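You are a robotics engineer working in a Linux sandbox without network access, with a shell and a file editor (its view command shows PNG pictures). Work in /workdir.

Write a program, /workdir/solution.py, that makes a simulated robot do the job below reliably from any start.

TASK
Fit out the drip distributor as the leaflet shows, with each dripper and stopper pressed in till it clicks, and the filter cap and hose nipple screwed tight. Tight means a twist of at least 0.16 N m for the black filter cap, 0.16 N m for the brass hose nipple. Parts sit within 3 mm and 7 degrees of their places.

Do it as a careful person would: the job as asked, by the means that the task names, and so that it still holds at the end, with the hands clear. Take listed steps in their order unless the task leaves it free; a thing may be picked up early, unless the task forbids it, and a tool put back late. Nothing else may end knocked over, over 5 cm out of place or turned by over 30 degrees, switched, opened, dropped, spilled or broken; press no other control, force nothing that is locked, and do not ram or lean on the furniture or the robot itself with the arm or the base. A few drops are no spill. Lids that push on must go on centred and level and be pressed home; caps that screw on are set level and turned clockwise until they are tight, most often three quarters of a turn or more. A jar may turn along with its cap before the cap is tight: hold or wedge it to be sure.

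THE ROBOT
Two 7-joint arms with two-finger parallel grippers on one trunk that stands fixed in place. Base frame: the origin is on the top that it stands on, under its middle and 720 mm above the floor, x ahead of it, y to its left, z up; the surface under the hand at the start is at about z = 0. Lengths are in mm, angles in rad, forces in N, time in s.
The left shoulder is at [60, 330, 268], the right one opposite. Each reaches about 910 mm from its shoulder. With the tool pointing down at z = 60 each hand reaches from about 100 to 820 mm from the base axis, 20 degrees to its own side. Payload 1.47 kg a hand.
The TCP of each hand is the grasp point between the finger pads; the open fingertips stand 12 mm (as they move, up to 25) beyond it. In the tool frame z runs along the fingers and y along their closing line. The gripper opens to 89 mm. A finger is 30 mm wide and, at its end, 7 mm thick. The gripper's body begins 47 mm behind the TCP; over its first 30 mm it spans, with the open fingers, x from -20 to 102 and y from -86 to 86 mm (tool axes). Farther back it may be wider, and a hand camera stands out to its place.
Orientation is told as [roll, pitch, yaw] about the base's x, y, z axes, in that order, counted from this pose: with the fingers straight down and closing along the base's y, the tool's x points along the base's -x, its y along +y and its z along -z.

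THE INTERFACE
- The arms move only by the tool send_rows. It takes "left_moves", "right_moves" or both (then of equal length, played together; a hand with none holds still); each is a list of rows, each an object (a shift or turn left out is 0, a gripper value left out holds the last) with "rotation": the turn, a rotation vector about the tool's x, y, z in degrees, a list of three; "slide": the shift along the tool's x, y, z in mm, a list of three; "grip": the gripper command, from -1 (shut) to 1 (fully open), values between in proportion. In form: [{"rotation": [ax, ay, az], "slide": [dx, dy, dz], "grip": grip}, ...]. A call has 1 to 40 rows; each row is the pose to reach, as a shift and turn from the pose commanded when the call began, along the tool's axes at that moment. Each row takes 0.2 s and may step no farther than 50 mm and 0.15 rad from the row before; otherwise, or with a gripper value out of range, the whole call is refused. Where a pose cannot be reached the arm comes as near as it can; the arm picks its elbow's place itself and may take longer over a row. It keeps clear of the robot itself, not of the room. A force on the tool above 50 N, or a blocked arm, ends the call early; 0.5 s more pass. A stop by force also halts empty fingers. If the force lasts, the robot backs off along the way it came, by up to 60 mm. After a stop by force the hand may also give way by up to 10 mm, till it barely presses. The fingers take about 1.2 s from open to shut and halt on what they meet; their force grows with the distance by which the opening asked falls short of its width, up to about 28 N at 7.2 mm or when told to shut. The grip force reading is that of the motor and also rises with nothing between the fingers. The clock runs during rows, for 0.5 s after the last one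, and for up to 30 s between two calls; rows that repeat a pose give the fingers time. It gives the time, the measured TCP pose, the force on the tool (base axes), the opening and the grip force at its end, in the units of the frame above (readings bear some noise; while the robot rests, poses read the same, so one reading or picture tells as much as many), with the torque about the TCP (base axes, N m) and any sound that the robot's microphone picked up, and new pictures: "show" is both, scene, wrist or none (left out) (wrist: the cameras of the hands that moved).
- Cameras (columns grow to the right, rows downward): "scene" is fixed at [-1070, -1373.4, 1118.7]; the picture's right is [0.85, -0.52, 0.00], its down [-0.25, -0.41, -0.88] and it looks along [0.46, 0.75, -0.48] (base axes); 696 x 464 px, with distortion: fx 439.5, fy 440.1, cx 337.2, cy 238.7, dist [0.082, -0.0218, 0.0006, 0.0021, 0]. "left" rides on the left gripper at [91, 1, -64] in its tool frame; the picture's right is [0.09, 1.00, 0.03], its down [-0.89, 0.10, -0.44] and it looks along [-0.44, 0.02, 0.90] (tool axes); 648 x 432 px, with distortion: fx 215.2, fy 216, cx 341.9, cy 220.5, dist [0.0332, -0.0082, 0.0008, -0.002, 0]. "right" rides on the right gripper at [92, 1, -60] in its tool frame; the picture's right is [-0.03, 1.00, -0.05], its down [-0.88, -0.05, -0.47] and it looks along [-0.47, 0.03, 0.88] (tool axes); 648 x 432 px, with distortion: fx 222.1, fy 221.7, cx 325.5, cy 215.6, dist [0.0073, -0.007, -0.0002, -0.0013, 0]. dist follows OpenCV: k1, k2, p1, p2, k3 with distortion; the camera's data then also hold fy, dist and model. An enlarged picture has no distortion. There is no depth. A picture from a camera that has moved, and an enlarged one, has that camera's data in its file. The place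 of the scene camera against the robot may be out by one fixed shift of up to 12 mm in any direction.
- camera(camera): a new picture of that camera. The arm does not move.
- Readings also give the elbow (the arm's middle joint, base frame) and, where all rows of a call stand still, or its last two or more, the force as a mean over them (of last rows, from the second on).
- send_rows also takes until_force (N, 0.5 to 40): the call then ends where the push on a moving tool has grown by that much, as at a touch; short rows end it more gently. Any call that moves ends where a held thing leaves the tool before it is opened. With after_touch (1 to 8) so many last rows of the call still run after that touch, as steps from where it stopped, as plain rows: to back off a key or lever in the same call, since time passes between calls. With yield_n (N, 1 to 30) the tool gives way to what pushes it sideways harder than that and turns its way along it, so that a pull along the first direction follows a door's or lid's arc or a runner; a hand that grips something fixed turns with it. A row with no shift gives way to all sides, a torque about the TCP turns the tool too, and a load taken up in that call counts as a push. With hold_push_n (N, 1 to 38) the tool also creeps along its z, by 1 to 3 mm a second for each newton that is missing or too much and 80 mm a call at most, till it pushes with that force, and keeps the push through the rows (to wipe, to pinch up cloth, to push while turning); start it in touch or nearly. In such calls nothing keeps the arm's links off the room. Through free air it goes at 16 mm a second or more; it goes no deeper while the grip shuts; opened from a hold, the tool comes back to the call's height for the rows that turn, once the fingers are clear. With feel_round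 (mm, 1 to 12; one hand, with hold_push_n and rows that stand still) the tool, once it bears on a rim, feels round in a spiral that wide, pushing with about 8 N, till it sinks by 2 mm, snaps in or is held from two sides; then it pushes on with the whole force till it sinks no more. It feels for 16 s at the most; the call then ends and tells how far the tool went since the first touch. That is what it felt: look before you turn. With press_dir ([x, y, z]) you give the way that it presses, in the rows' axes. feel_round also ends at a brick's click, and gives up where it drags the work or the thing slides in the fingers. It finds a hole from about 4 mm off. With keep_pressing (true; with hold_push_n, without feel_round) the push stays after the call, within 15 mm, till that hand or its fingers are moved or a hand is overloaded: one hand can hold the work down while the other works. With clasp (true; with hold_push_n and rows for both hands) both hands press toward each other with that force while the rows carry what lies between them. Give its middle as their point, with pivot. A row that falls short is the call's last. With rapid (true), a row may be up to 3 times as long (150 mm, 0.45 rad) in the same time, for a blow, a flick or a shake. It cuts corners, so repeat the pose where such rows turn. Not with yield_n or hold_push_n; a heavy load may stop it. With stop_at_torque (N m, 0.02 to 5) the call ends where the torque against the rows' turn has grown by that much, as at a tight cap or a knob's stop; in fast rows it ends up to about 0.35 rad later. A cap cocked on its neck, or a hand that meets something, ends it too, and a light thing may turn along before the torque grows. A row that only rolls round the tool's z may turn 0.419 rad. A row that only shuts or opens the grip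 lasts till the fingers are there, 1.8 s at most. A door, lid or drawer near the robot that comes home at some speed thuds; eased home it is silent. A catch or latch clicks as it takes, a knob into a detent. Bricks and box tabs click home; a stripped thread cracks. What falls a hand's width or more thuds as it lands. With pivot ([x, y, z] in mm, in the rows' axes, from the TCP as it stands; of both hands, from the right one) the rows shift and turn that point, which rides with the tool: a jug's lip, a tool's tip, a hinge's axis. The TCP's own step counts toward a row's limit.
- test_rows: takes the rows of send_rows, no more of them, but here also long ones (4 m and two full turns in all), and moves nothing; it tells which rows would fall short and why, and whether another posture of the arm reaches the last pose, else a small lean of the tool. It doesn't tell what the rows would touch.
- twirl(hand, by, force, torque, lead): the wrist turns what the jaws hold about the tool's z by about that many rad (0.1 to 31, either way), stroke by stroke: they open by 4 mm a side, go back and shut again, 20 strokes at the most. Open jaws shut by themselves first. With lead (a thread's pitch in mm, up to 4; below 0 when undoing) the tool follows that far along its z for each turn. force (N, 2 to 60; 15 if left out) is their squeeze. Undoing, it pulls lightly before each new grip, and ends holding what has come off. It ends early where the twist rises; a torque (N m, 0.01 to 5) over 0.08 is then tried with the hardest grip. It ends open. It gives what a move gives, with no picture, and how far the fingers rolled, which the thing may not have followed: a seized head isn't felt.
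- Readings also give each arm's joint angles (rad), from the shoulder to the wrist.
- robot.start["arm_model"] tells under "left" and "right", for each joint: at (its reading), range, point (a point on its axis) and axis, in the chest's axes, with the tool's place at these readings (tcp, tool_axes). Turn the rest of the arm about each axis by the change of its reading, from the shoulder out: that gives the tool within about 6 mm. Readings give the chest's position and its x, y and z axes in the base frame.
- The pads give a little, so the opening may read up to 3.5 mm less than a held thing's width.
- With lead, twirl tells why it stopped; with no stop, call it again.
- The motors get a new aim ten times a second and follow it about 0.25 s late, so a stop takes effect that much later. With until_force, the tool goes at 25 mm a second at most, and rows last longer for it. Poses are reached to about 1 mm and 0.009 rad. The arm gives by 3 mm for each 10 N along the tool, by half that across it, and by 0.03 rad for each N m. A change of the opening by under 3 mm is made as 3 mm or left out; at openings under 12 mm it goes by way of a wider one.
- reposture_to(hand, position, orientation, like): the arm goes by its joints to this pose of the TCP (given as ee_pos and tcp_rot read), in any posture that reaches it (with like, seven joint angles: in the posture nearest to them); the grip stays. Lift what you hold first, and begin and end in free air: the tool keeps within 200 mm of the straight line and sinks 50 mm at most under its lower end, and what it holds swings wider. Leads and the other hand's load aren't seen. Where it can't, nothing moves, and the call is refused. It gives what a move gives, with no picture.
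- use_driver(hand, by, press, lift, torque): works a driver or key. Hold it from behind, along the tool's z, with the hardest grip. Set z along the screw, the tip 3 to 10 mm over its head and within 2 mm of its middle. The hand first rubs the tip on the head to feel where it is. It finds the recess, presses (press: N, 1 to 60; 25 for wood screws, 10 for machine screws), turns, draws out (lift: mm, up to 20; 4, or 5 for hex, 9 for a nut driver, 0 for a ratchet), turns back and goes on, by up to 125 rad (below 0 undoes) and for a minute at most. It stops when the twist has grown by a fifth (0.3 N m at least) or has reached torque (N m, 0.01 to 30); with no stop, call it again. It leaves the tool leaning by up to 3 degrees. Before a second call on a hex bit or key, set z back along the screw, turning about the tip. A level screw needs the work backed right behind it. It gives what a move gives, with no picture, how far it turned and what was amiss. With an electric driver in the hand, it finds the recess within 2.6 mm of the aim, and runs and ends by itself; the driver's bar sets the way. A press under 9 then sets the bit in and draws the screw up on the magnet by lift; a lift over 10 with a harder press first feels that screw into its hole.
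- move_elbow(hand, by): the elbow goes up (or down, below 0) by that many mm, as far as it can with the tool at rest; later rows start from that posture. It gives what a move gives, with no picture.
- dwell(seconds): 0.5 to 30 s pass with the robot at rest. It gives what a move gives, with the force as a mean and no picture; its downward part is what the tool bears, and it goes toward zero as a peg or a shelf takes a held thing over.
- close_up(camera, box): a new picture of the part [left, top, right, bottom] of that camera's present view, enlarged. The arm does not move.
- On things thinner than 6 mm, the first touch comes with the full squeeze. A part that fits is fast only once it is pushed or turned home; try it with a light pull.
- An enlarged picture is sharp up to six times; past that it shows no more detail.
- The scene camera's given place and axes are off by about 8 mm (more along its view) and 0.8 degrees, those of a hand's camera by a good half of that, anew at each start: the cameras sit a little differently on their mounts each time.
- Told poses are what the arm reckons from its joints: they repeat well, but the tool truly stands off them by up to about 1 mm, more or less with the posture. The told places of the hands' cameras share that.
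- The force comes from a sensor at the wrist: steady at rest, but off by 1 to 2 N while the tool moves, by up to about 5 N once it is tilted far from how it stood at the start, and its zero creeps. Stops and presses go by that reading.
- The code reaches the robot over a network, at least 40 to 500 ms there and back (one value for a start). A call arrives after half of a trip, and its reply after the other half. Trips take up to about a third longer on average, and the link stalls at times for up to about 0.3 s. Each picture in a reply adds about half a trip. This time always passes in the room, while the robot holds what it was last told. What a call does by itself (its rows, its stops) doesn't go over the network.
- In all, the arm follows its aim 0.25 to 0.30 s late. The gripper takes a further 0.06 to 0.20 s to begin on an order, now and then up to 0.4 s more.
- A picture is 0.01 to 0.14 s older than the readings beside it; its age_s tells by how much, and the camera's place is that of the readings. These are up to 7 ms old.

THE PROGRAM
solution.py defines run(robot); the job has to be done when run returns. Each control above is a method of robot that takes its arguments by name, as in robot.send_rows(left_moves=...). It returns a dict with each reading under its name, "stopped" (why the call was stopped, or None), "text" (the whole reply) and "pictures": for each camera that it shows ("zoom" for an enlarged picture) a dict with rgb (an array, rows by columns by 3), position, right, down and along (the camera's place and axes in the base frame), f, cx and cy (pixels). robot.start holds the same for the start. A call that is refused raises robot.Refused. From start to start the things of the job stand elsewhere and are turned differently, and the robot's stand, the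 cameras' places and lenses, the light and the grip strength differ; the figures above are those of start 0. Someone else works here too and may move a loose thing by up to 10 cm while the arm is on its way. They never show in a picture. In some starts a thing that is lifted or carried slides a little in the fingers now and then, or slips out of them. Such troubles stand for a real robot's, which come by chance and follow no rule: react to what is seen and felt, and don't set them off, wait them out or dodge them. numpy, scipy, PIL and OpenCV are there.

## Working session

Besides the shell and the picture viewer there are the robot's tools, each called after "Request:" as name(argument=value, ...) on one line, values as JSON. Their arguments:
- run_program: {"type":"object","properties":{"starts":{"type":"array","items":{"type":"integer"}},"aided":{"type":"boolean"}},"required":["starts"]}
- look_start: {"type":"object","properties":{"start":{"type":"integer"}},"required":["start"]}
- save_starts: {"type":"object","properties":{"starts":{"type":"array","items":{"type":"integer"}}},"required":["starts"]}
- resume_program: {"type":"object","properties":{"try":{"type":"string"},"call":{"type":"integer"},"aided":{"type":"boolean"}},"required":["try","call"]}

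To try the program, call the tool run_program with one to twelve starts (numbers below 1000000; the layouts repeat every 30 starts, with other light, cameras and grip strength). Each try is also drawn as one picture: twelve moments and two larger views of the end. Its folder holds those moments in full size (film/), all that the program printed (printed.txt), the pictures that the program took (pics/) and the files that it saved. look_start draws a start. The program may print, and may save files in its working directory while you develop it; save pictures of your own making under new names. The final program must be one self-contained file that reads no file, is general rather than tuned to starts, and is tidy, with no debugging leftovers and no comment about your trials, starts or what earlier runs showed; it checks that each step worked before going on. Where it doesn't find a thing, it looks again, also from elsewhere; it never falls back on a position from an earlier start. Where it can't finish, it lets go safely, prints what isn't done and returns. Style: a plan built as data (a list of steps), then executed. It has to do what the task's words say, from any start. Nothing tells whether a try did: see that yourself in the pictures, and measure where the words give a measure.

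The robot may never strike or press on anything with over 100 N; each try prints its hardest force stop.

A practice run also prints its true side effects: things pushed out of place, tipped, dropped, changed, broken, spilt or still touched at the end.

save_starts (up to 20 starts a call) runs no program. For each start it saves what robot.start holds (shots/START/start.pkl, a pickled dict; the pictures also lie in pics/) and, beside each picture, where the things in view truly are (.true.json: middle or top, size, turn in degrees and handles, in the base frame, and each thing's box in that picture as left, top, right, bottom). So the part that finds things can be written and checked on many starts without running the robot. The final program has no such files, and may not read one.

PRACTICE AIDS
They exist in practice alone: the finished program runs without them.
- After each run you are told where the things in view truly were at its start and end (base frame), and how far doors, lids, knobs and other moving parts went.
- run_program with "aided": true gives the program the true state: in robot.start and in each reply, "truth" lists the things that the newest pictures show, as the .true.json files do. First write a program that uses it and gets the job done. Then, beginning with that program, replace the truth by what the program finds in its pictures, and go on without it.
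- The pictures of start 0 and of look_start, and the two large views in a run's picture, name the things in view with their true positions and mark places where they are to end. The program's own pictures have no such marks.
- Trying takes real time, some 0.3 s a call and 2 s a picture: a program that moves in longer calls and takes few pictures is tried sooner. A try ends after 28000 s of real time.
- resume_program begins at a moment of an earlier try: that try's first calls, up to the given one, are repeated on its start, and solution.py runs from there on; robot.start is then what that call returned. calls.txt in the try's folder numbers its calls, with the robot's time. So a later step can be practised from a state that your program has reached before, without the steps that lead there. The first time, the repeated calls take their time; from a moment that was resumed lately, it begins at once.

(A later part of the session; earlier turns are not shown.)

```bash
cd /workdir && wc -l src/*.py && cat src/00_head.py src/70_grasp.py
```

```text
    98 src/00_head.py
   170 src/10_kin.py
    80 src/20_cam.py
   172 src/25_fit.py
   214 src/27_shape.py
   106 src/30_map.py
    85 src/35_room.py
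   150 src/40_parts.py
   336 src/50_arm.py
   129 src/60_survey.py
    56 src/65_find.py
   175 src/70_grasp.py
   258 src/80_handle.py
   217 src/90_fitter.py
  2246 total
"""Fit out the drip distributor as its leaflet shows.

Lengths are in mm, forces in N.  Poses are 4x4 matrices in the base frame.  The plan
(PLAN, at the end of the file) is a list of steps that the Fitter carries out in order.
"""
import itertools
from contextlib import suppress
from dataclasses import dataclass, field, replace

import cv2
import numpy as np
from scipy import ndimage
from scipy.linalg import block_diag
from scipy.optimize import least_squares
from scipy.spatial import cKDTree
from scipy.spatial.transform import Rotation


class Trouble(Exception):
    """An action did not work; the step it belongs to may be tried again."""


class NoWay(Trouble):
    """An arm does not get to where it should."""


class Failure(Exception):
    """A step cannot be done."""


# ---------------------------------------------------------------- geometry

UP = np.array([0.0, 0.0, 1.0])


def norm(v):
    return np.linalg.norm(v, axis=-1)


def unit(v):
    return v / np.maximum(norm(v), 1e-9)[..., None]


def pose(rotation=np.eye(3), position=(0.0, 0.0, 0.0)):
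    result = np.eye(4)
    result[:3, :3], result[:3, 3] = rotation, position
    return result


def shifted(frame, by):
    return pose(frame[:3, :3], frame[:3, 3] + by)


def to_base(frame, points):
    return points @ frame[:3, :3].T + frame[:3, 3]


def to_local(frame, points):
    return (points - frame[:3, 3]) @ frame[:3, :3]


def turn(vector):
    return Rotation.from_rotvec(vector).as_matrix()


def direction(heading, elevation=0.0):
    """Unit vector for a compass heading and an elevation, both in degrees."""
    h, e = np.radians([heading, elevation])
    return np.array([np.cos(h) * np.cos(e), np.sin(h) * np.cos(e), np.sin(e)])


def heading_of(vector):
    return float(np.degrees(np.arctan2(vector[1], vector[0])))


def elevation_of(vector):
    return float(np.degrees(np.arctan2(vector[2], norm(vector[:2]))))


def attitude(heading, lean=0.0):
    """Tool axes with the camera's side toward `heading`; a positive lean raises the camera."""
    return turn(UP * np.radians(heading)) @ turn([0, -np.radians(lean), 0]) @ np.diag([1.0, -1, -1])


def rolled(frame, angle):
    return frame @ pose(turn(UP * np.radians(angle)))


def roll_between(frame, other):
    return heading_of(other[:3, 0] @ frame[:3, :3])


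def frame_along(axis, position):
    """A frame with z along `axis` and a level x."""
    x = direction(heading_of(axis) + 90)
    return pose(np.column_stack([x, np.cross(axis, x), axis]), position)


# ---------------------------------------------------------------- choosing grasps

HOVER = 55.0
ROLLS = np.array([pose(turn(UP * angle)) for angle in np.radians(range(0, 360, 15))])
TAKING = ((16, 0.0), (10, 0.5), (6, 1.5))  # how far the jaws open beyond the part, and at what cost
LEAVING = ((9, 0.0), (5, 1.0))


@dataclass
class Grasps:
    """Poses of the tool in a part's axes, each with a cost, that all close to one width."""
    width: float
    tools: np.ndarray
    costs: np.ndarray


@dataclass
class Stance:
    """How a hand holds a part at some place, with the arm's posture while it hovers over it."""
    cost: float
    arm: Arm = None
    tool: np.ndarray = None
    width: float = 0.0
    opening: float = 0.0
    posture: np.ndarray = None
    body: Body = None
    direct: bool = True


NO_STANCE = Stance(np.inf)


def side_grasps(kind, scale, leans):
    """Grasps across the part's waist; `leans` are those of the tool once the part is upright."""
    low, high, radius = np.array(kind.waist) * scale
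    line, tip, found = np.arange(low, high, 0.5)[:, None] * UP, fingertip(2 * radius), []
    for lean, across, deep in itertools.product(leans, range(-15, 16, 3), (0.5, 2, 3.5, 5, 7, 10, 14)):
        rotation = attitude(0, lean)
        tool = pose(rotation, UP * (high - 6) - rotation @ [across, 0, tip - deep])
        x, _, z = to_local(tool, line).T
        touch = 0.5 * np.sum((np.abs(x) < 14) & (z < tip - 2))
        if touch >= 3.5:
            found.append((tool, 20 / touch + abs(lean) / 100 + abs(across) / 30))
    return Grasps(2 * radius, *map(np.array, zip(*found)))


def skew_grasps(kind, scale, skew):
    """Grasps that close at a slant to the part's axis, for one whose sides are out of reach."""
    vertices, closing, found = np.vstack(kind.pieces) * scale, direction(90, skew), []
    ends = vertices[np.argsort(vertices @ closing)[[0, -1]]] * [0, 1, 1]
    width = (ends[1] - ends[0]) @ closing
    slippery = 3 * np.arccos(min(1.0, width / norm(ends[1] - ends[0])))
    for side, lean, across, deep in itertools.product((0, 180), range(10, 360, 20), (-8, -4, 0, 4, 8), (2, 4.5)):
        rotation = turn([np.radians(skew), 0, 0]) @ attitude(side, lean)
        x, y, z = (ends @ rotation).T
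        if np.ptp(x) / 2 + abs(across) < 13:
            origin = [x.mean() - across, y.mean(), z.max() + deep - fingertip(width)]
            found.append((pose(rotation, rotation @ origin), 3 + slippery + 3 / deep + abs(across) / 15))
    return Grasps(width, *map(np.array, zip(*found)))


def crowding(arm, body, tools, width, plays):
    """For each tool pose at a part: how tight it is for the hand, and the best opening."""
    room, camera = arm.room, arm.camera[:3, 3]
    others = ~room.around(body, 13)
    costs, openings = np.full(len(tools), np.inf), np.zeros(len(tools))
    corners = box_points(hand_boxes(width + plays[-1][0], camera), 999, 3)
    left = np.flatnonzero(tools[:, 2, 2] < -0.25)
    left = left[room.headroom(room.solid, tools[left], corners) > 0.8]
    bulk = box_points(hand_boxes(width + plays[0][0], camera)[3:], 15, 1)
    spare = room.headroom(room.margined * others, tools[left], bulk)
    left, spare = left[spare > 5], spare[spare > 5]
    for play, price in plays:
        boxes = hand_boxes(width + play, camera)[:3]
        boxes[:, 0, 1], boxes[0, 1, 2] = width / 2, fingertip(width)
        solid, loose = (room.headroom(heights, tools[left], box_points(boxes, 3, 2))
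                        for heights in (room.solid, room.loose * others))
        cost = (price + np.where(solid > 0.8, np.maximum(0, 2 - solid), np.inf)
                + np.where(loose < 0, 1.5 - loose / 10, 0) + np.maximum(0, 20 - spare) / 15)
        better = cost < costs[left]
        costs[left[better]], openings[left[better]] = cost[better], width + play
    for tool in room.missed:
        alike = (tools[:, :3, 1] @ tool[:3, 1]) ** 6 * (1 + (tools[:, :3, 2] @ tool[:3, 2] > 0.95))
        costs += 1.5 * alike * (norm(tools[:, :3, 3] - tool[:3, 3]) < 35)
    for tool in arm.barred:
        alike = (tools[:, :3, :3] * tool[:3, :3]).sum(axis=(1, 2)) * (norm(tools[:, :3, 3] - tool[:3, 3]) < 30)
        costs += np.where(alike > 2.97, np.inf, 0.7 * (alike > 2.8))
    return costs + 2 * np.abs(tools[:, 2, 1]), openings


def reached(arm, tools, costs, width):
    """Of the tool poses that an arm gets to: the index, the whole cost and the posture over it."""
    free = np.argsort(costs)[:np.isfinite(costs).sum()]
    _, samples, groups = np.unique(np.round(tools[free, :3, :2] * 50).astype(int).reshape(-1, 6),
                                   axis=0, return_index=True, return_inverse=True)
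    options = {"opening": width + 10, "with_hand": False, "parked": True}
    postures, index = arm.postures_for(tools[free[samples]], 5, **options)
    if not len(index):
        return
    hovers, good = arm.chain.follow(pose(position=UP * HOVER) @ tools[free[samples[index]]], postures)
    gap = np.minimum(arm.clearance(postures, **options), arm.clearance(hovers, **options))
    effort = (np.maximum(arm.chain.strain(postures), arm.chain.strain(hovers))
              + np.maximum(0, 25 - gap) / 12 + 0.15 * np.abs(hovers - arm.posture).max(axis=1))
    for i in np.flatnonzero(good & (gap > 5)):
        for j in free[groups.ravel() == index[i]]:
            yield j, costs[j] + effort[i], hovers[i]


def stances(arm, body, grasps, plays):
    """The best stance at a part for each grasp that has one, by the grasp's index."""
    frame, best = frame_along(body.axis, body.frame[:3, 3]), {}
    tools = (frame @ ROLLS @ grasps.tools[:, None]).reshape(-1, 4, 4)
    costs, openings = crowding(arm, body, tools, grasps.width, plays)
    for i, cost, posture in reached(arm, tools, costs, grasps.width):
        if cost < best.get(i // len(ROLLS), NO_STANCE).cost:
            best[i // len(ROLLS)] = Stance(cost, arm, tools[i], grasps.width, openings[i], posture, body)
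    return best


def offers_for(arms, goal, grasps):
    """For each arm, those grasps with which it can put a part at a goal, with that cost added."""
    for arm in arms:
        leaving = stances(arm, goal, grasps, LEAVING)
        if leaving:
            costs = grasps.costs[list(leaving)] + [stance.cost for stance in leaving.values()]
            yield arm, Grasps(grasps.width, grasps.tools[list(leaving)], costs)


def best_stance(offers, body, plays=TAKING):
    """The cheapest stance at a part, from pairs of an arm and its grasps."""
    return min((replace(stance, cost=stance.cost + grasps.costs[i]) for arm, grasps in offers
                for i, stance in stances(arm, body, grasps, plays).items()),
               key=lambda stance: stance.cost, default=NO_STANCE)


def ways_into_the_open(room, part):
    """Costs and straight ways along the table on which a part gets more room round it."""
    heights = np.maximum(room.solid[::2, ::2], room.loose * ~room.around(part, 8))
    free, lengths = distance_to((heights > 5) | room.stands, MAP_STEP), np.arange(15, 141, 5)
    for way in map(direction, range(0, 360, 4)):
        track = part.middle + lengths[:, None] * way
        gaps = map_at(free, track) * (track[:, 0] > -10)
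        costs = np.abs(lengths - 35) / 40 + np.maximum(0, 32 - gaps) / 3
        costs[np.minimum.accumulate(gaps) < 5] = np.inf
        if costs.min() < 8:
            yield costs.min(), way * lengths[costs.argmin()]


def poses_behind(part, way, table):
    """Poses of shut fingers from which they push a part along a way, each with a cost."""
    for side, lean, height, aside in itertools.product(range(0, 360, 90), range(-40, 41, 20),
                                                       (4, 8, 11), (0, -4, 4)):
        rotation = attitude(heading_of(way) + side, lean)
        tips = slab((-15, 15), (-6.5, 6.5), fingertip(0)) @ rotation.T
        position = part.middle - tips.mean(axis=0) + aside * np.cross(UP, way)
        position += way * ((part.vertices @ way).min() - ((position + tips) @ way).max() - 3)
        position[2] = table + height - tips[:, 2].min()
        yield pose(rotation, position), height / 5 + abs(aside) / 5 + abs(lean) / 40 + (side % 180 == 0)


def best_shove(arms, part):
    """The cheapest stance from which to push a part into the open; its body is where that ends."""
    room, best = arms[0].room, NO_STANCE
    ways = sorted(ways_into_the_open(room, part), key=lambda way: way[0])
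    for (price, way), arm in itertools.product(ways, arms):
        if price + 2 < best.cost:
            tools, prices = map(np.array, zip(*poses_behind(part, unit(way), room.table)))
            track = np.array([pose(position=shift) @ tools for shift in np.linspace(0, way, 6)])
            costs = crowding(arm, part, track.reshape(-1, 4, 4), 0, ((0, 0.0),))[0].reshape(6, -1)
            for i, cost, posture in reached(arm, tools, price + prices + costs.max(axis=0), 0):
                if cost < best.cost:
                    best = Stance(cost, arm, tools[i], posture=posture, body=part.moved_to(part.middle + way))
    return best
```

```bash
cd /workdir && cat src/80_handle.py
```

```text
# ---------------------------------------------------------------- taking and placing parts

FITTING_LEANS = (-45, -37, -30, -15, 0, 15, 30, 40, 50, 57, 65)
TURNING_LEANS = range(-120, 151, 15)
SKEWS = (18, 35, 55, 72, 88)


@dataclass
class Hold:
    """A part in a hand; `part` is given in the tool's axes."""
    arm: Arm
    kind: Kind
    part: Body
    width: float
    tilt: float

    @property
    def body(self):
        return replace(self.part, frame=self.arm.tool @ self.part.frame)

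    @property
    def offers(self):
        return [(self.arm, Grasps(self.width, np.linalg.inv(self.part.frame)[None], np.zeros(1)))]

    @property
    def square(self):
        return abs(self.part.axis[1]) < 0.15

    def measure(self, beyond=0.0):
        """See how the part sits between the fingers, and note it if it has moved beyond so far."""
        tool, body = self.arm.tool, self.body
        pitched = [body.changed(np.array([0, 0, 0, *(tool[:3, 1] * pitch), 0])) for pitch in range(-21, 22, 6)]
        view = self.arm.close_up(body.middle, 30 + self.kind.head - self.kind.foot)
        seen = sighted(self.kind, view, body, (1.2, 0.5, 0.15, 0.4, 3, 0.4, 0), 9, pitched)
        if seen and abs(to_local(tool, seen.middle)[1]) < 2 and norm(seen.vertices - body.vertices).max() > beyond:
            self.part = replace(seen, frame=np.linalg.inv(tool) @ seen.frame)

    def tool_for(self, goal):
        """The tool pose, turned least from the present one, that stands the part at a goal."""
        rotation = turn(np.cross(self.body.axis, UP)) @ self.arm.tool[:3, :3]
        return pose(rotation, goal.frame[:3, 3] - rotation @ self.part.frame[:3, 3])


def stands_in(part, goal, proud):
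    off = part.middle - goal.middle
    return part.axis[2] > 0.97 and norm(off[:2]) < 4 and off[2] < proud + 2


class Handler:
    """Brings loose parts to their seats, laying them down in between if they lie awkwardly."""

    def __init__(self, bench):
        self.bench, self.room, self.finder = bench, bench.room, Finder(bench)
        self.scale, self.hold = bench.distributor.scale, None

    def choose(self, kind, part, offers, detour):
        """The stance for taking a part: fit for its seat, unless a detour is much the cheaper."""
        best = best_stance(offers, part)
        for skew in (0, *SKEWS):
            if best.cost > detour + (5.5 if skew else 2.5):
                grasps = (skew_grasps(kind, self.scale, skew) if skew
                          else side_grasps(kind, self.scale, TURNING_LEANS))
                other = best_stance([(arm, grasps) for arm in self.bench.arms], part)
                if other.cost + detour < best.cost:
                    best = replace(other, cost=other.cost + detour, direct=False)
        return best

    def approach(self, choice, *arguments):
        """Hover over the best stance that a choice gives and the robot agrees to; else None."""
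        for _ in range(25):
            stance = choice(*arguments)
            if stance.arm is None:
                break
            arm = self.bench.use(stance.arm)
            if self.hold is None and abs(arm.opening - stance.opening) > 1.5:
                arm.grip(stance.opening)
            arm.barred.append(stance.tool)
            if arm.reaches(stance.tool) and arm.reaches(shifted(stance.tool, UP * HOVER)):
                arm.travel(stance.posture)
                arm.barred.pop()
                return stance
        return None

    def take(self, kind, stance):
        arm, part = stance.arm, stance.body
        self.room.missed.append(stance.tool)
        arm.move(shifted(stance.tool, UP * 45))
        view = arm.close_up(part.middle, 45 + kind.head - kind.foot)
        seen = sighted(kind, view, part, (2, 2, 0.1, 0, 0, 4, 0), 8, level=True,
                       screened=self.room.screened(view, part.middle))
        if seen is None or norm(seen.middle - part.middle) > 7 or stands_out(kind, seen, view) < kind.contrast / 3:
            raise Trouble(f"the {kind.name} is no longer where it was")
        target = seen.frame @ np.linalg.inv(part.frame) @ stance.tool
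        arm.move(shifted(target, UP * 34))
        if arm.feel(target, 5):
            if arm.tool[2, 3] - target[2, 3] > 2.5:
                raise Trouble(f"the fingers met something on their way to the {kind.name}")
            arm.rise(0.5)
        arm.grip(0)
        arm.rise(HOVER)
        if arm.opening < 3:
            raise Trouble(f"the fingers missed the {kind.name}")
        held = replace(seen, frame=np.linalg.inv(target) @ seen.frame)
        self.hold = Hold(arm, kind, held, stance.width, elevation_of(seen.axis))
        arm.load = np.array([[*held.point(UP * z), kind.waist[2]] for z in (kind.foot + 6, kind.head - 6)])
        self.room.missed.pop()
        self.room.mark(part, present=False)

    def pick_up(self, kind, stance):
        """Take a part; tells whether it is held in a way that is fit for its seat."""
        self.take(kind, stance)
        as_planned = 0.83 < stance.arm.opening / stance.width < 1.1
        if self.hold.square and as_planned:
            self.hold.measure(beyond=4)
        return stance.direct and as_planned

    def shove(self, kind, part):
        """Push a part that cannot be taken where it lies into the open, with shut fingers."""
        stance = self.approach(best_shove, self.bench.arms, part)
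        if stance is None:
            raise Trouble(f"neither hand gets at the {kind.name}")
        arm = stance.arm
        self.room.missed.append(stance.tool)
        arm.move(shifted(stance.tool, UP * 40))
        if arm.feel(stance.tool, 4):
            arm.rise(1)
        arm.feel(shifted(arm.tool, stance.body.middle - part.middle), 6)
        arm.rise(HOVER)
        self.finder.expect(kind, part.middle)
        self.finder.expect(kind, stance.body.middle)

    def let_go(self, opening):
        arm, self.hold = self.hold.arm, None
        arm.load = np.zeros((0, 4))
        arm.grip(opening)

    def clear_spots(self, *near):
        """Free places on the table, well apart, the handiest first."""
        room, grid = self.room, self.room.grid[::6, ::6] + UP * self.room.table
        free = distance_to((room.margined > 5) | room.stands, MAP_STEP)[::6, ::6]
        cost = (sum(norm(grid - point) for point in near) / 150 + np.maximum(0, 60 - free) / 8
                + sum(np.maximum(0, 220 - norm(grid - arm.base)) for arm in self.bench.arms) / 25)
        cost[(free < 24) | (np.abs(grid[..., 0] - 290) > 200)] = np.inf
        while np.isfinite(cost.min()):
            spot = grid.reshape(-1, 3)[cost.argmin()]
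            yield cost.min(), spot.astype(float)
            cost[norm(grid - spot) < 70] = np.inf

    def resting_place(self, offers):
        """The stance for leaving the held part a little over a free place."""
        hold, best = self.hold, NO_STANCE
        for lift, tilt in itertools.product((2, 12), (hold.kind.tilts[0], hold.tilt)):
            spots = self.clear_spots(hold.body.middle, self.bench.distributor.frame[:3, 3])
            headings = range(0, 360, 360 if tilt == 90 else 45)
            for (price, spot), heading in itertools.product(itertools.islice(spots, 9), headings):
                if price / 2 + 4.8 < best.cost:
                    body = hold.kind.placed(spot, direction(heading, tilt), self.scale)
                    stance = best_stance(hold.offers, resting(body, spot[2] + lift), LEAVING)
                    body, cost = resting(body, spot[2]), price / 2 + stance.cost
                    if cost + 3.5 < best.cost:
                        cost += min(20, best_stance(offers, body).cost)
                        best = replace(stance, cost=cost) if cost < best.cost else best
            if best.arm:
                break
        return best

    def lay_down(self, offers):
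        """Put the held part on a free place, turned so that it can be taken for its seat."""
        kind, stance = self.hold.kind, self.approach(self.resting_place, offers)
        if stance is None:
            raise Trouble(f"there is no place to lay the {kind.name} down")
        arm, place = stance.arm, resting(stance.body, self.room.table)
        arm.move(shifted(stance.tool, UP * 20))
        arm.feel(shifted(stance.tool, place.middle - stance.body.middle - UP * 4), 3, 2.5)
        self.let_go(arm.opening + 9)
        self.room.mark(place, present=True)
        self.finder.expect(kind, place.middle)
        arm.rise(HOVER)

    def put_aside(self):
        """Let go safely of a part that is still held: on a free place, else straight below."""
        if self.hold:
            with suppress(Trouble):
                self.lay_down([])
        if self.hold:
            arm = self.hold.arm
            arm.feel(shifted(arm.tool, UP * (self.room.table - arm.tool[2, 3])), 3)
            self.let_go(arm.opening + 9)
            arm.rise(HOVER)

    def seat_as_seen(self, seat, goal):
        """The goal, moved to where the carrying hand's camera sees the seat's bore."""
        bore = replace(self.bench.distributor, pieces=(seat.rim(seat.bore),))
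        view = self.hold.arm.close_up(bore.middle, 40 + 2 * seat.wall)
        hidden = hand_mask(view, view.opening).astype(np.uint8)
        fill_hull(hidden, view.project(self.hold.body.vertices))
        seen = refine(bore, [(view, -blurred(brightness(view), 1.0), hidden > 0)], (1, 1, 0.7, 0, 0, 0, 0))
        change = seen.middle - bore.middle
        return goal.moved_to(goal.middle + change * (seen.match > 0.5 and norm(change) < 3.5))

    def set_in(self, seat, stance, proud):
        """Lower the held part into its seat, until it stands no more than `proud` too high."""
        hold, arm, goal = self.hold, stance.arm, stance.body
        clear = 4 - hold.kind.foot * self.scale
        aside = -22 * unit(stance.tool[:3, 0] * [1, 1, 0]) * (stance.tool[2, 0] > 0.2)
        arm.move(shifted(stance.tool, UP * max(40, clear + 12) + aside))
        hold.measure()
        target = hold.tool_for(self.seat_as_seen(seat, goal))
        arm.move(shifted(target, UP * max(30, clear)))
        if arm.feel(shifted(target, UP * clear), 5):
            raise Trouble("the hand met something over the seat")
        arm.move(shifted(target, UP * clear), within=0.3)
        self.bench.listen()
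        arm.feel(shifted(target, -UP * 4), 4, 2)
        if arm.tool[2, 3] - target[2, 3] > clear - 7.5:
            arm.push_down(9, 2, feel_round=4)
        if arm.tool[2, 3] - target[2, 3] > proud or arm.opening < 3:
            raise Trouble(f"the {hold.kind.name} did not go into its seat")

    def regain(self):
        """After a mishap: hands up and clear, and see whether the part is still held."""
        for arm in self.bench.arms:
            if arm.tool[2, 3] < self.room.table + 125:
                with suppress(Trouble):
                    arm.rise(min(HOVER, self.room.table + 125 - arm.tool[2, 3]))
        if self.hold and self.hold.arm.settled().opening < 3:
            self.finder.expect(self.hold.kind, resting(self.hold.body, self.room.table).middle)
            self.let_go(FULL_OPENING)

    def bring(self, kind, seat, goal, proud):
        """Find a part and stand it in its seat; a hand still holds it, unless it was found there."""
        grasps, detour, tries, misses = side_grasps(kind, self.scale, FITTING_LEANS), 3.0, 0, 0
        for _ in range(20):
            offers, part = list(offers_for(self.bench.arms, goal, grasps)), None
            try:
                if self.hold is None:
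                    part, misses = self.finder.find(kind), misses + 1
                    if stands_in(part, goal, proud):
                        return None
                    stance = misses % 4 and self.approach(self.choose, kind, part, offers, detour)
                    if not stance:
                        self.shove(kind, part)
                        continue
                    tries = 2 if self.pick_up(kind, stance) else 0
                    part, misses = None, 0
                tries -= 1
                stance = tries >= 0 and self.approach(best_stance, self.hold.offers, goal, LEAVING)
                if stance:
                    return self.set_in(seat, stance, proud)
                self.lay_down(offers)
                detour *= 1.6
            except Trouble:
                if part:
                    self.finder.expect(kind, part.middle)
                self.regain()
        raise Failure(f"the {kind.name} could not be brought to its seat")
```

```bash
cd /workdir && cat src/90_fitter.py
```

```text
# ---------------------------------------------------------------- the steps

TIGHTENING = 0.3   # N m to screw with
TIGHT = 0.2        # N m that must at least have been felt; the task asks for 0.16
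HOME_WITHIN = 2.7  # mm that a part may feel too high
THREAD_LEADS = {NIPPLE.name: 1.8, CAP.name: 3.2}


class Fitter:
    """Carries out the steps of the plan, and checks each."""

    def __init__(self, bench):
        self.bench, self.handler = bench, Handler(bench)
        self.scale = bench.distributor.scale

    def goal(self, kind, seat):
        return Body(kind.pieces, pose(position=self.bench.distributor.point([seat.x, seat.y, seat.top])), self.scale)

    def release(self):
        """Ease off, open the fingers a little and lift them clear."""
        if self.handler.hold:
            arm = self.handler.hold.arm.settled()
            self.handler.let_go(arm.opening + 8)
            arm.rise(HOVER)

    def over(self, goal, width, tips_at, leans):
        """Bring an empty hand over a seated part; gives it and the pose with its tips that high."""
        tools = [pose(attitude(0, lean), UP * tips_at * self.scale - attitude(0, lean)[:, 2] * fingertip(width))
                 for lean in leans]
        grasps = Grasps(width, np.array(tools), np.abs(leans) / 4)
        offers = [(arm, grasps) for arm in self.bench.arms]
        stance = self.handler.approach(best_stance, offers, goal, ((12 if width else 0, 0.0),))
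        if stance is None:
            raise Trouble("neither hand gets over the seat")
        stance.arm.move(shifted(stance.tool, UP * 36))
        return stance.arm, stance.tool

    def touch(self, kind, goal):
        """Touch a seated part's top with shut fingers; gives the arm and how much too high it is."""
        arm, tool = self.over(goal, 0, kind.head, (0, -12, 12, -24, 24))
        if not arm.feel(shifted(tool, UP * 8), 3):
            arm.feel(shifted(tool, -UP * 7), 3, 1.5)
        proud = arm.tool[2, 3] - tool[2, 3]
        if proud < -4:
            raise Trouble(f"the {kind.name} is not in its seat")
        return arm, proud

    def excess_height(self, kind, goal):
        arm, proud = self.touch(kind, goal)
        arm.rise(HOVER)
        return proud

    def is_seen(self, kind, goal, arm=None):
        """Whether a picture shows the part in its seat; one by the arm that is there may do."""
        def shown(view):
            seen = sighted(kind, view, goal, (1, 1, 1, 1, 1, 1, 0), 3)
            return seen is not None and stands_out(kind, seen, view) > kind.contrast / 2

        if arm and shown(arm.close_up(goal.middle, 70)):
            return True
        return any(map(shown, self.bench.inspect(goal.middle, 80)[0]))

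    def press_in(self, kind, seat, goal):
        self.handler.bring(kind, seat, goal, proud=5.5)
        arm = self.handler.hold and self.handler.hold.arm
        if arm:
            arm.push_for_click((10, 17, 24))
        self.release()
        if not self.is_seen(kind, goal, arm):
            raise Trouble(f"the {kind.name} is not in its port")
        for _ in range(3):
            if not self.bench.clicked:
                arm, _ = self.touch(kind, goal)
                arm.push_for_click((15, 27, 33, 38, 38))
                arm.rise(HOVER)
        if not self.bench.clicked:
            raise Failure(f"the {kind.name} stands in its port but did not click")

    def straddle(self, kind, goal, tips_at):
        """Lower open fingers, straight from above, to both sides of a seated part."""
        arm, tool = self.over(goal, 2 * kind.waist[2] * self.scale, tips_at, (0,))
        if arm.feel(tool, 5):
            arm.rise(1)
        return arm

    def slide_in(self, kind, seat, goal):
        self.handler.bring(kind, seat, goal, proud=-kind.foot * self.scale - 3.5)
        if self.handler.hold:
            self.handler.hold.arm.wriggle_down(8, goal.middle)
            if self.handler.hold.body.middle[2] - goal.middle[2] > 18:
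                raise Trouble(f"the {kind.name} sticks in its well")
            self.release()
        for _ in range(4):
            proud = self.excess_height(kind, goal)
            if proud < HOME_WITHIN:
                return
            arm = self.straddle(kind, goal, 4 + proud)
            arm.grip(0)
            arm.wriggle_down(10, goal.middle)
            arm.grip(arm.opening + 8)
            arm.rise(HOVER)
        raise Failure(f"the {kind.name} does not go down in its well")

    def set_on_thread(self, arm):
        """Lift a part that has slipped past the start of its thread, and set it down level."""
        start, opening = arm.tool, arm.opening
        arm.grip(0)
        arm.feel(shifted(start, UP * 14 * self.scale), 8, 2)
        arm.feel(start, 4, 1)
        arm.push_down(6, 2, feel_round=3)
        arm.grip(opening)
        arm.move(start)

    def turns_tight(self, arm, kind):
        """Turn the part between the fingers clockwise, stroke by stroke, until the twist is felt."""
        first, length = arm.free_stroke()
        start, width = rolled(arm.tool, first), 2 * kind.waist[2] * self.scale
        pitch = THREAD_LEADS[kind.name] * self.scale / 360
        for _ in range(1800 // length):
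            arm.roll(roll_between(arm.tool, start), 23)
            arm.move(start)
            arm.grip(0)
            if arm.opening < 0.7 * width:
                return False
            tight = "torque" in arm.roll(length, 8, length * pitch, stop_at_torque=TIGHTENING)
            twist = abs(arm.read("torque")[2])
            if tight and twist < TIGHT:  # the twist has eased off; feel it once more, slowly
                tight = "torque" in arm.roll(20, 3, stop_at_torque=TIGHTENING - twist)
            arm.grip(width + 9)
            if tight or roll_between(start, arm.tool) < 35:
                return tight
        return False

    def tighten(self, kind, goal):
        down = False
        for _ in range(8):
            arm, tight = self.straddle(kind, goal, max(kind.waist[1] - 16, 3)), False
            self.bench.room.missed.append(arm.tool)
            with suppress(Trouble):
                if down:
                    self.set_on_thread(arm)
                tight = self.turns_tight(arm, kind)
            arm.grip(2 * kind.waist[2] * self.scale + 12)
            arm.rise(HOVER)
            down = self.excess_height(kind, goal) < HOME_WITHIN
            if down and tight:
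                return
        raise Failure(f"the {kind.name} could not be screwed down tight")

    def screw_on(self, kind, seat, goal):
        self.handler.bring(kind, seat, goal, proud=(3.5 * THREAD_LEADS[kind.name] + 3) * self.scale)
        self.release()
        self.tighten(kind, goal)

    def carry_out(self, step):
        seat = SEATS[step.seat]
        goal = self.goal(step.part, seat)
        self.bench.listen()
        try:
            for tries_left in (2, 1, 0):
                try:
                    return step.action(self, step.part, seat, goal)
                except Trouble:
                    self.handler.regain()
                    self.handler.finder.expect(step.part, goal.middle)
                    if not tries_left:
                        raise
        finally:
            room = self.bench.room
            room.fitted = np.vstack([room.fitted, [*goal.point(UP * 7), step.part.waist[2]]])
            room.add_solid(goal)


@dataclass(frozen=True)
class Step:
    action: object
    part: Kind
    seat: str

    def __str__(self):
        return f"{self.part.name} at the {self.seat}"


# The leaflet's steps in its order; the ports are counted from the filter's end.
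PLAN = [
    Step(Fitter.screw_on, NIPPLE, "inlet"),
    Step(Fitter.slide_in, FILTER, "well"),
    Step(Fitter.screw_on, CAP, "well"),
    Step(Fitter.press_in, RED, "back port 1"),
    Step(Fitter.press_in, RED, "front port 3"),
    Step(Fitter.press_in, RED, "back port 4"),
    Step(Fitter.press_in, BLUE, "front port 1"),
    Step(Fitter.press_in, BLUE, "front port 4"),
    Step(Fitter.press_in, GREEN, "back port 2"),
    Step(Fitter.press_in, WHITE, "front port 2"),
    Step(Fitter.press_in, WHITE, "back port 3"),
]


def run(robot):
    bench, fitter, undone = Bench(robot), None, list(PLAN)
    try:
        bench.survey()
        fitter = Fitter(bench)
        for step in PLAN:
            fitter.carry_out(step)
            undone.pop(0)
    except (Trouble, Failure) as reason:
        print(f"Stopped: {reason}. Not done: {', '.join(map(str, undone))}.")
        if fitter:
            with suppress(Trouble):
                fitter.handler.put_aside()
    else:
        print("The drip distributor is fitted out.")
    for arm in bench.arms:
        with suppress(Trouble):
            arm.travel(arm.rest)
```

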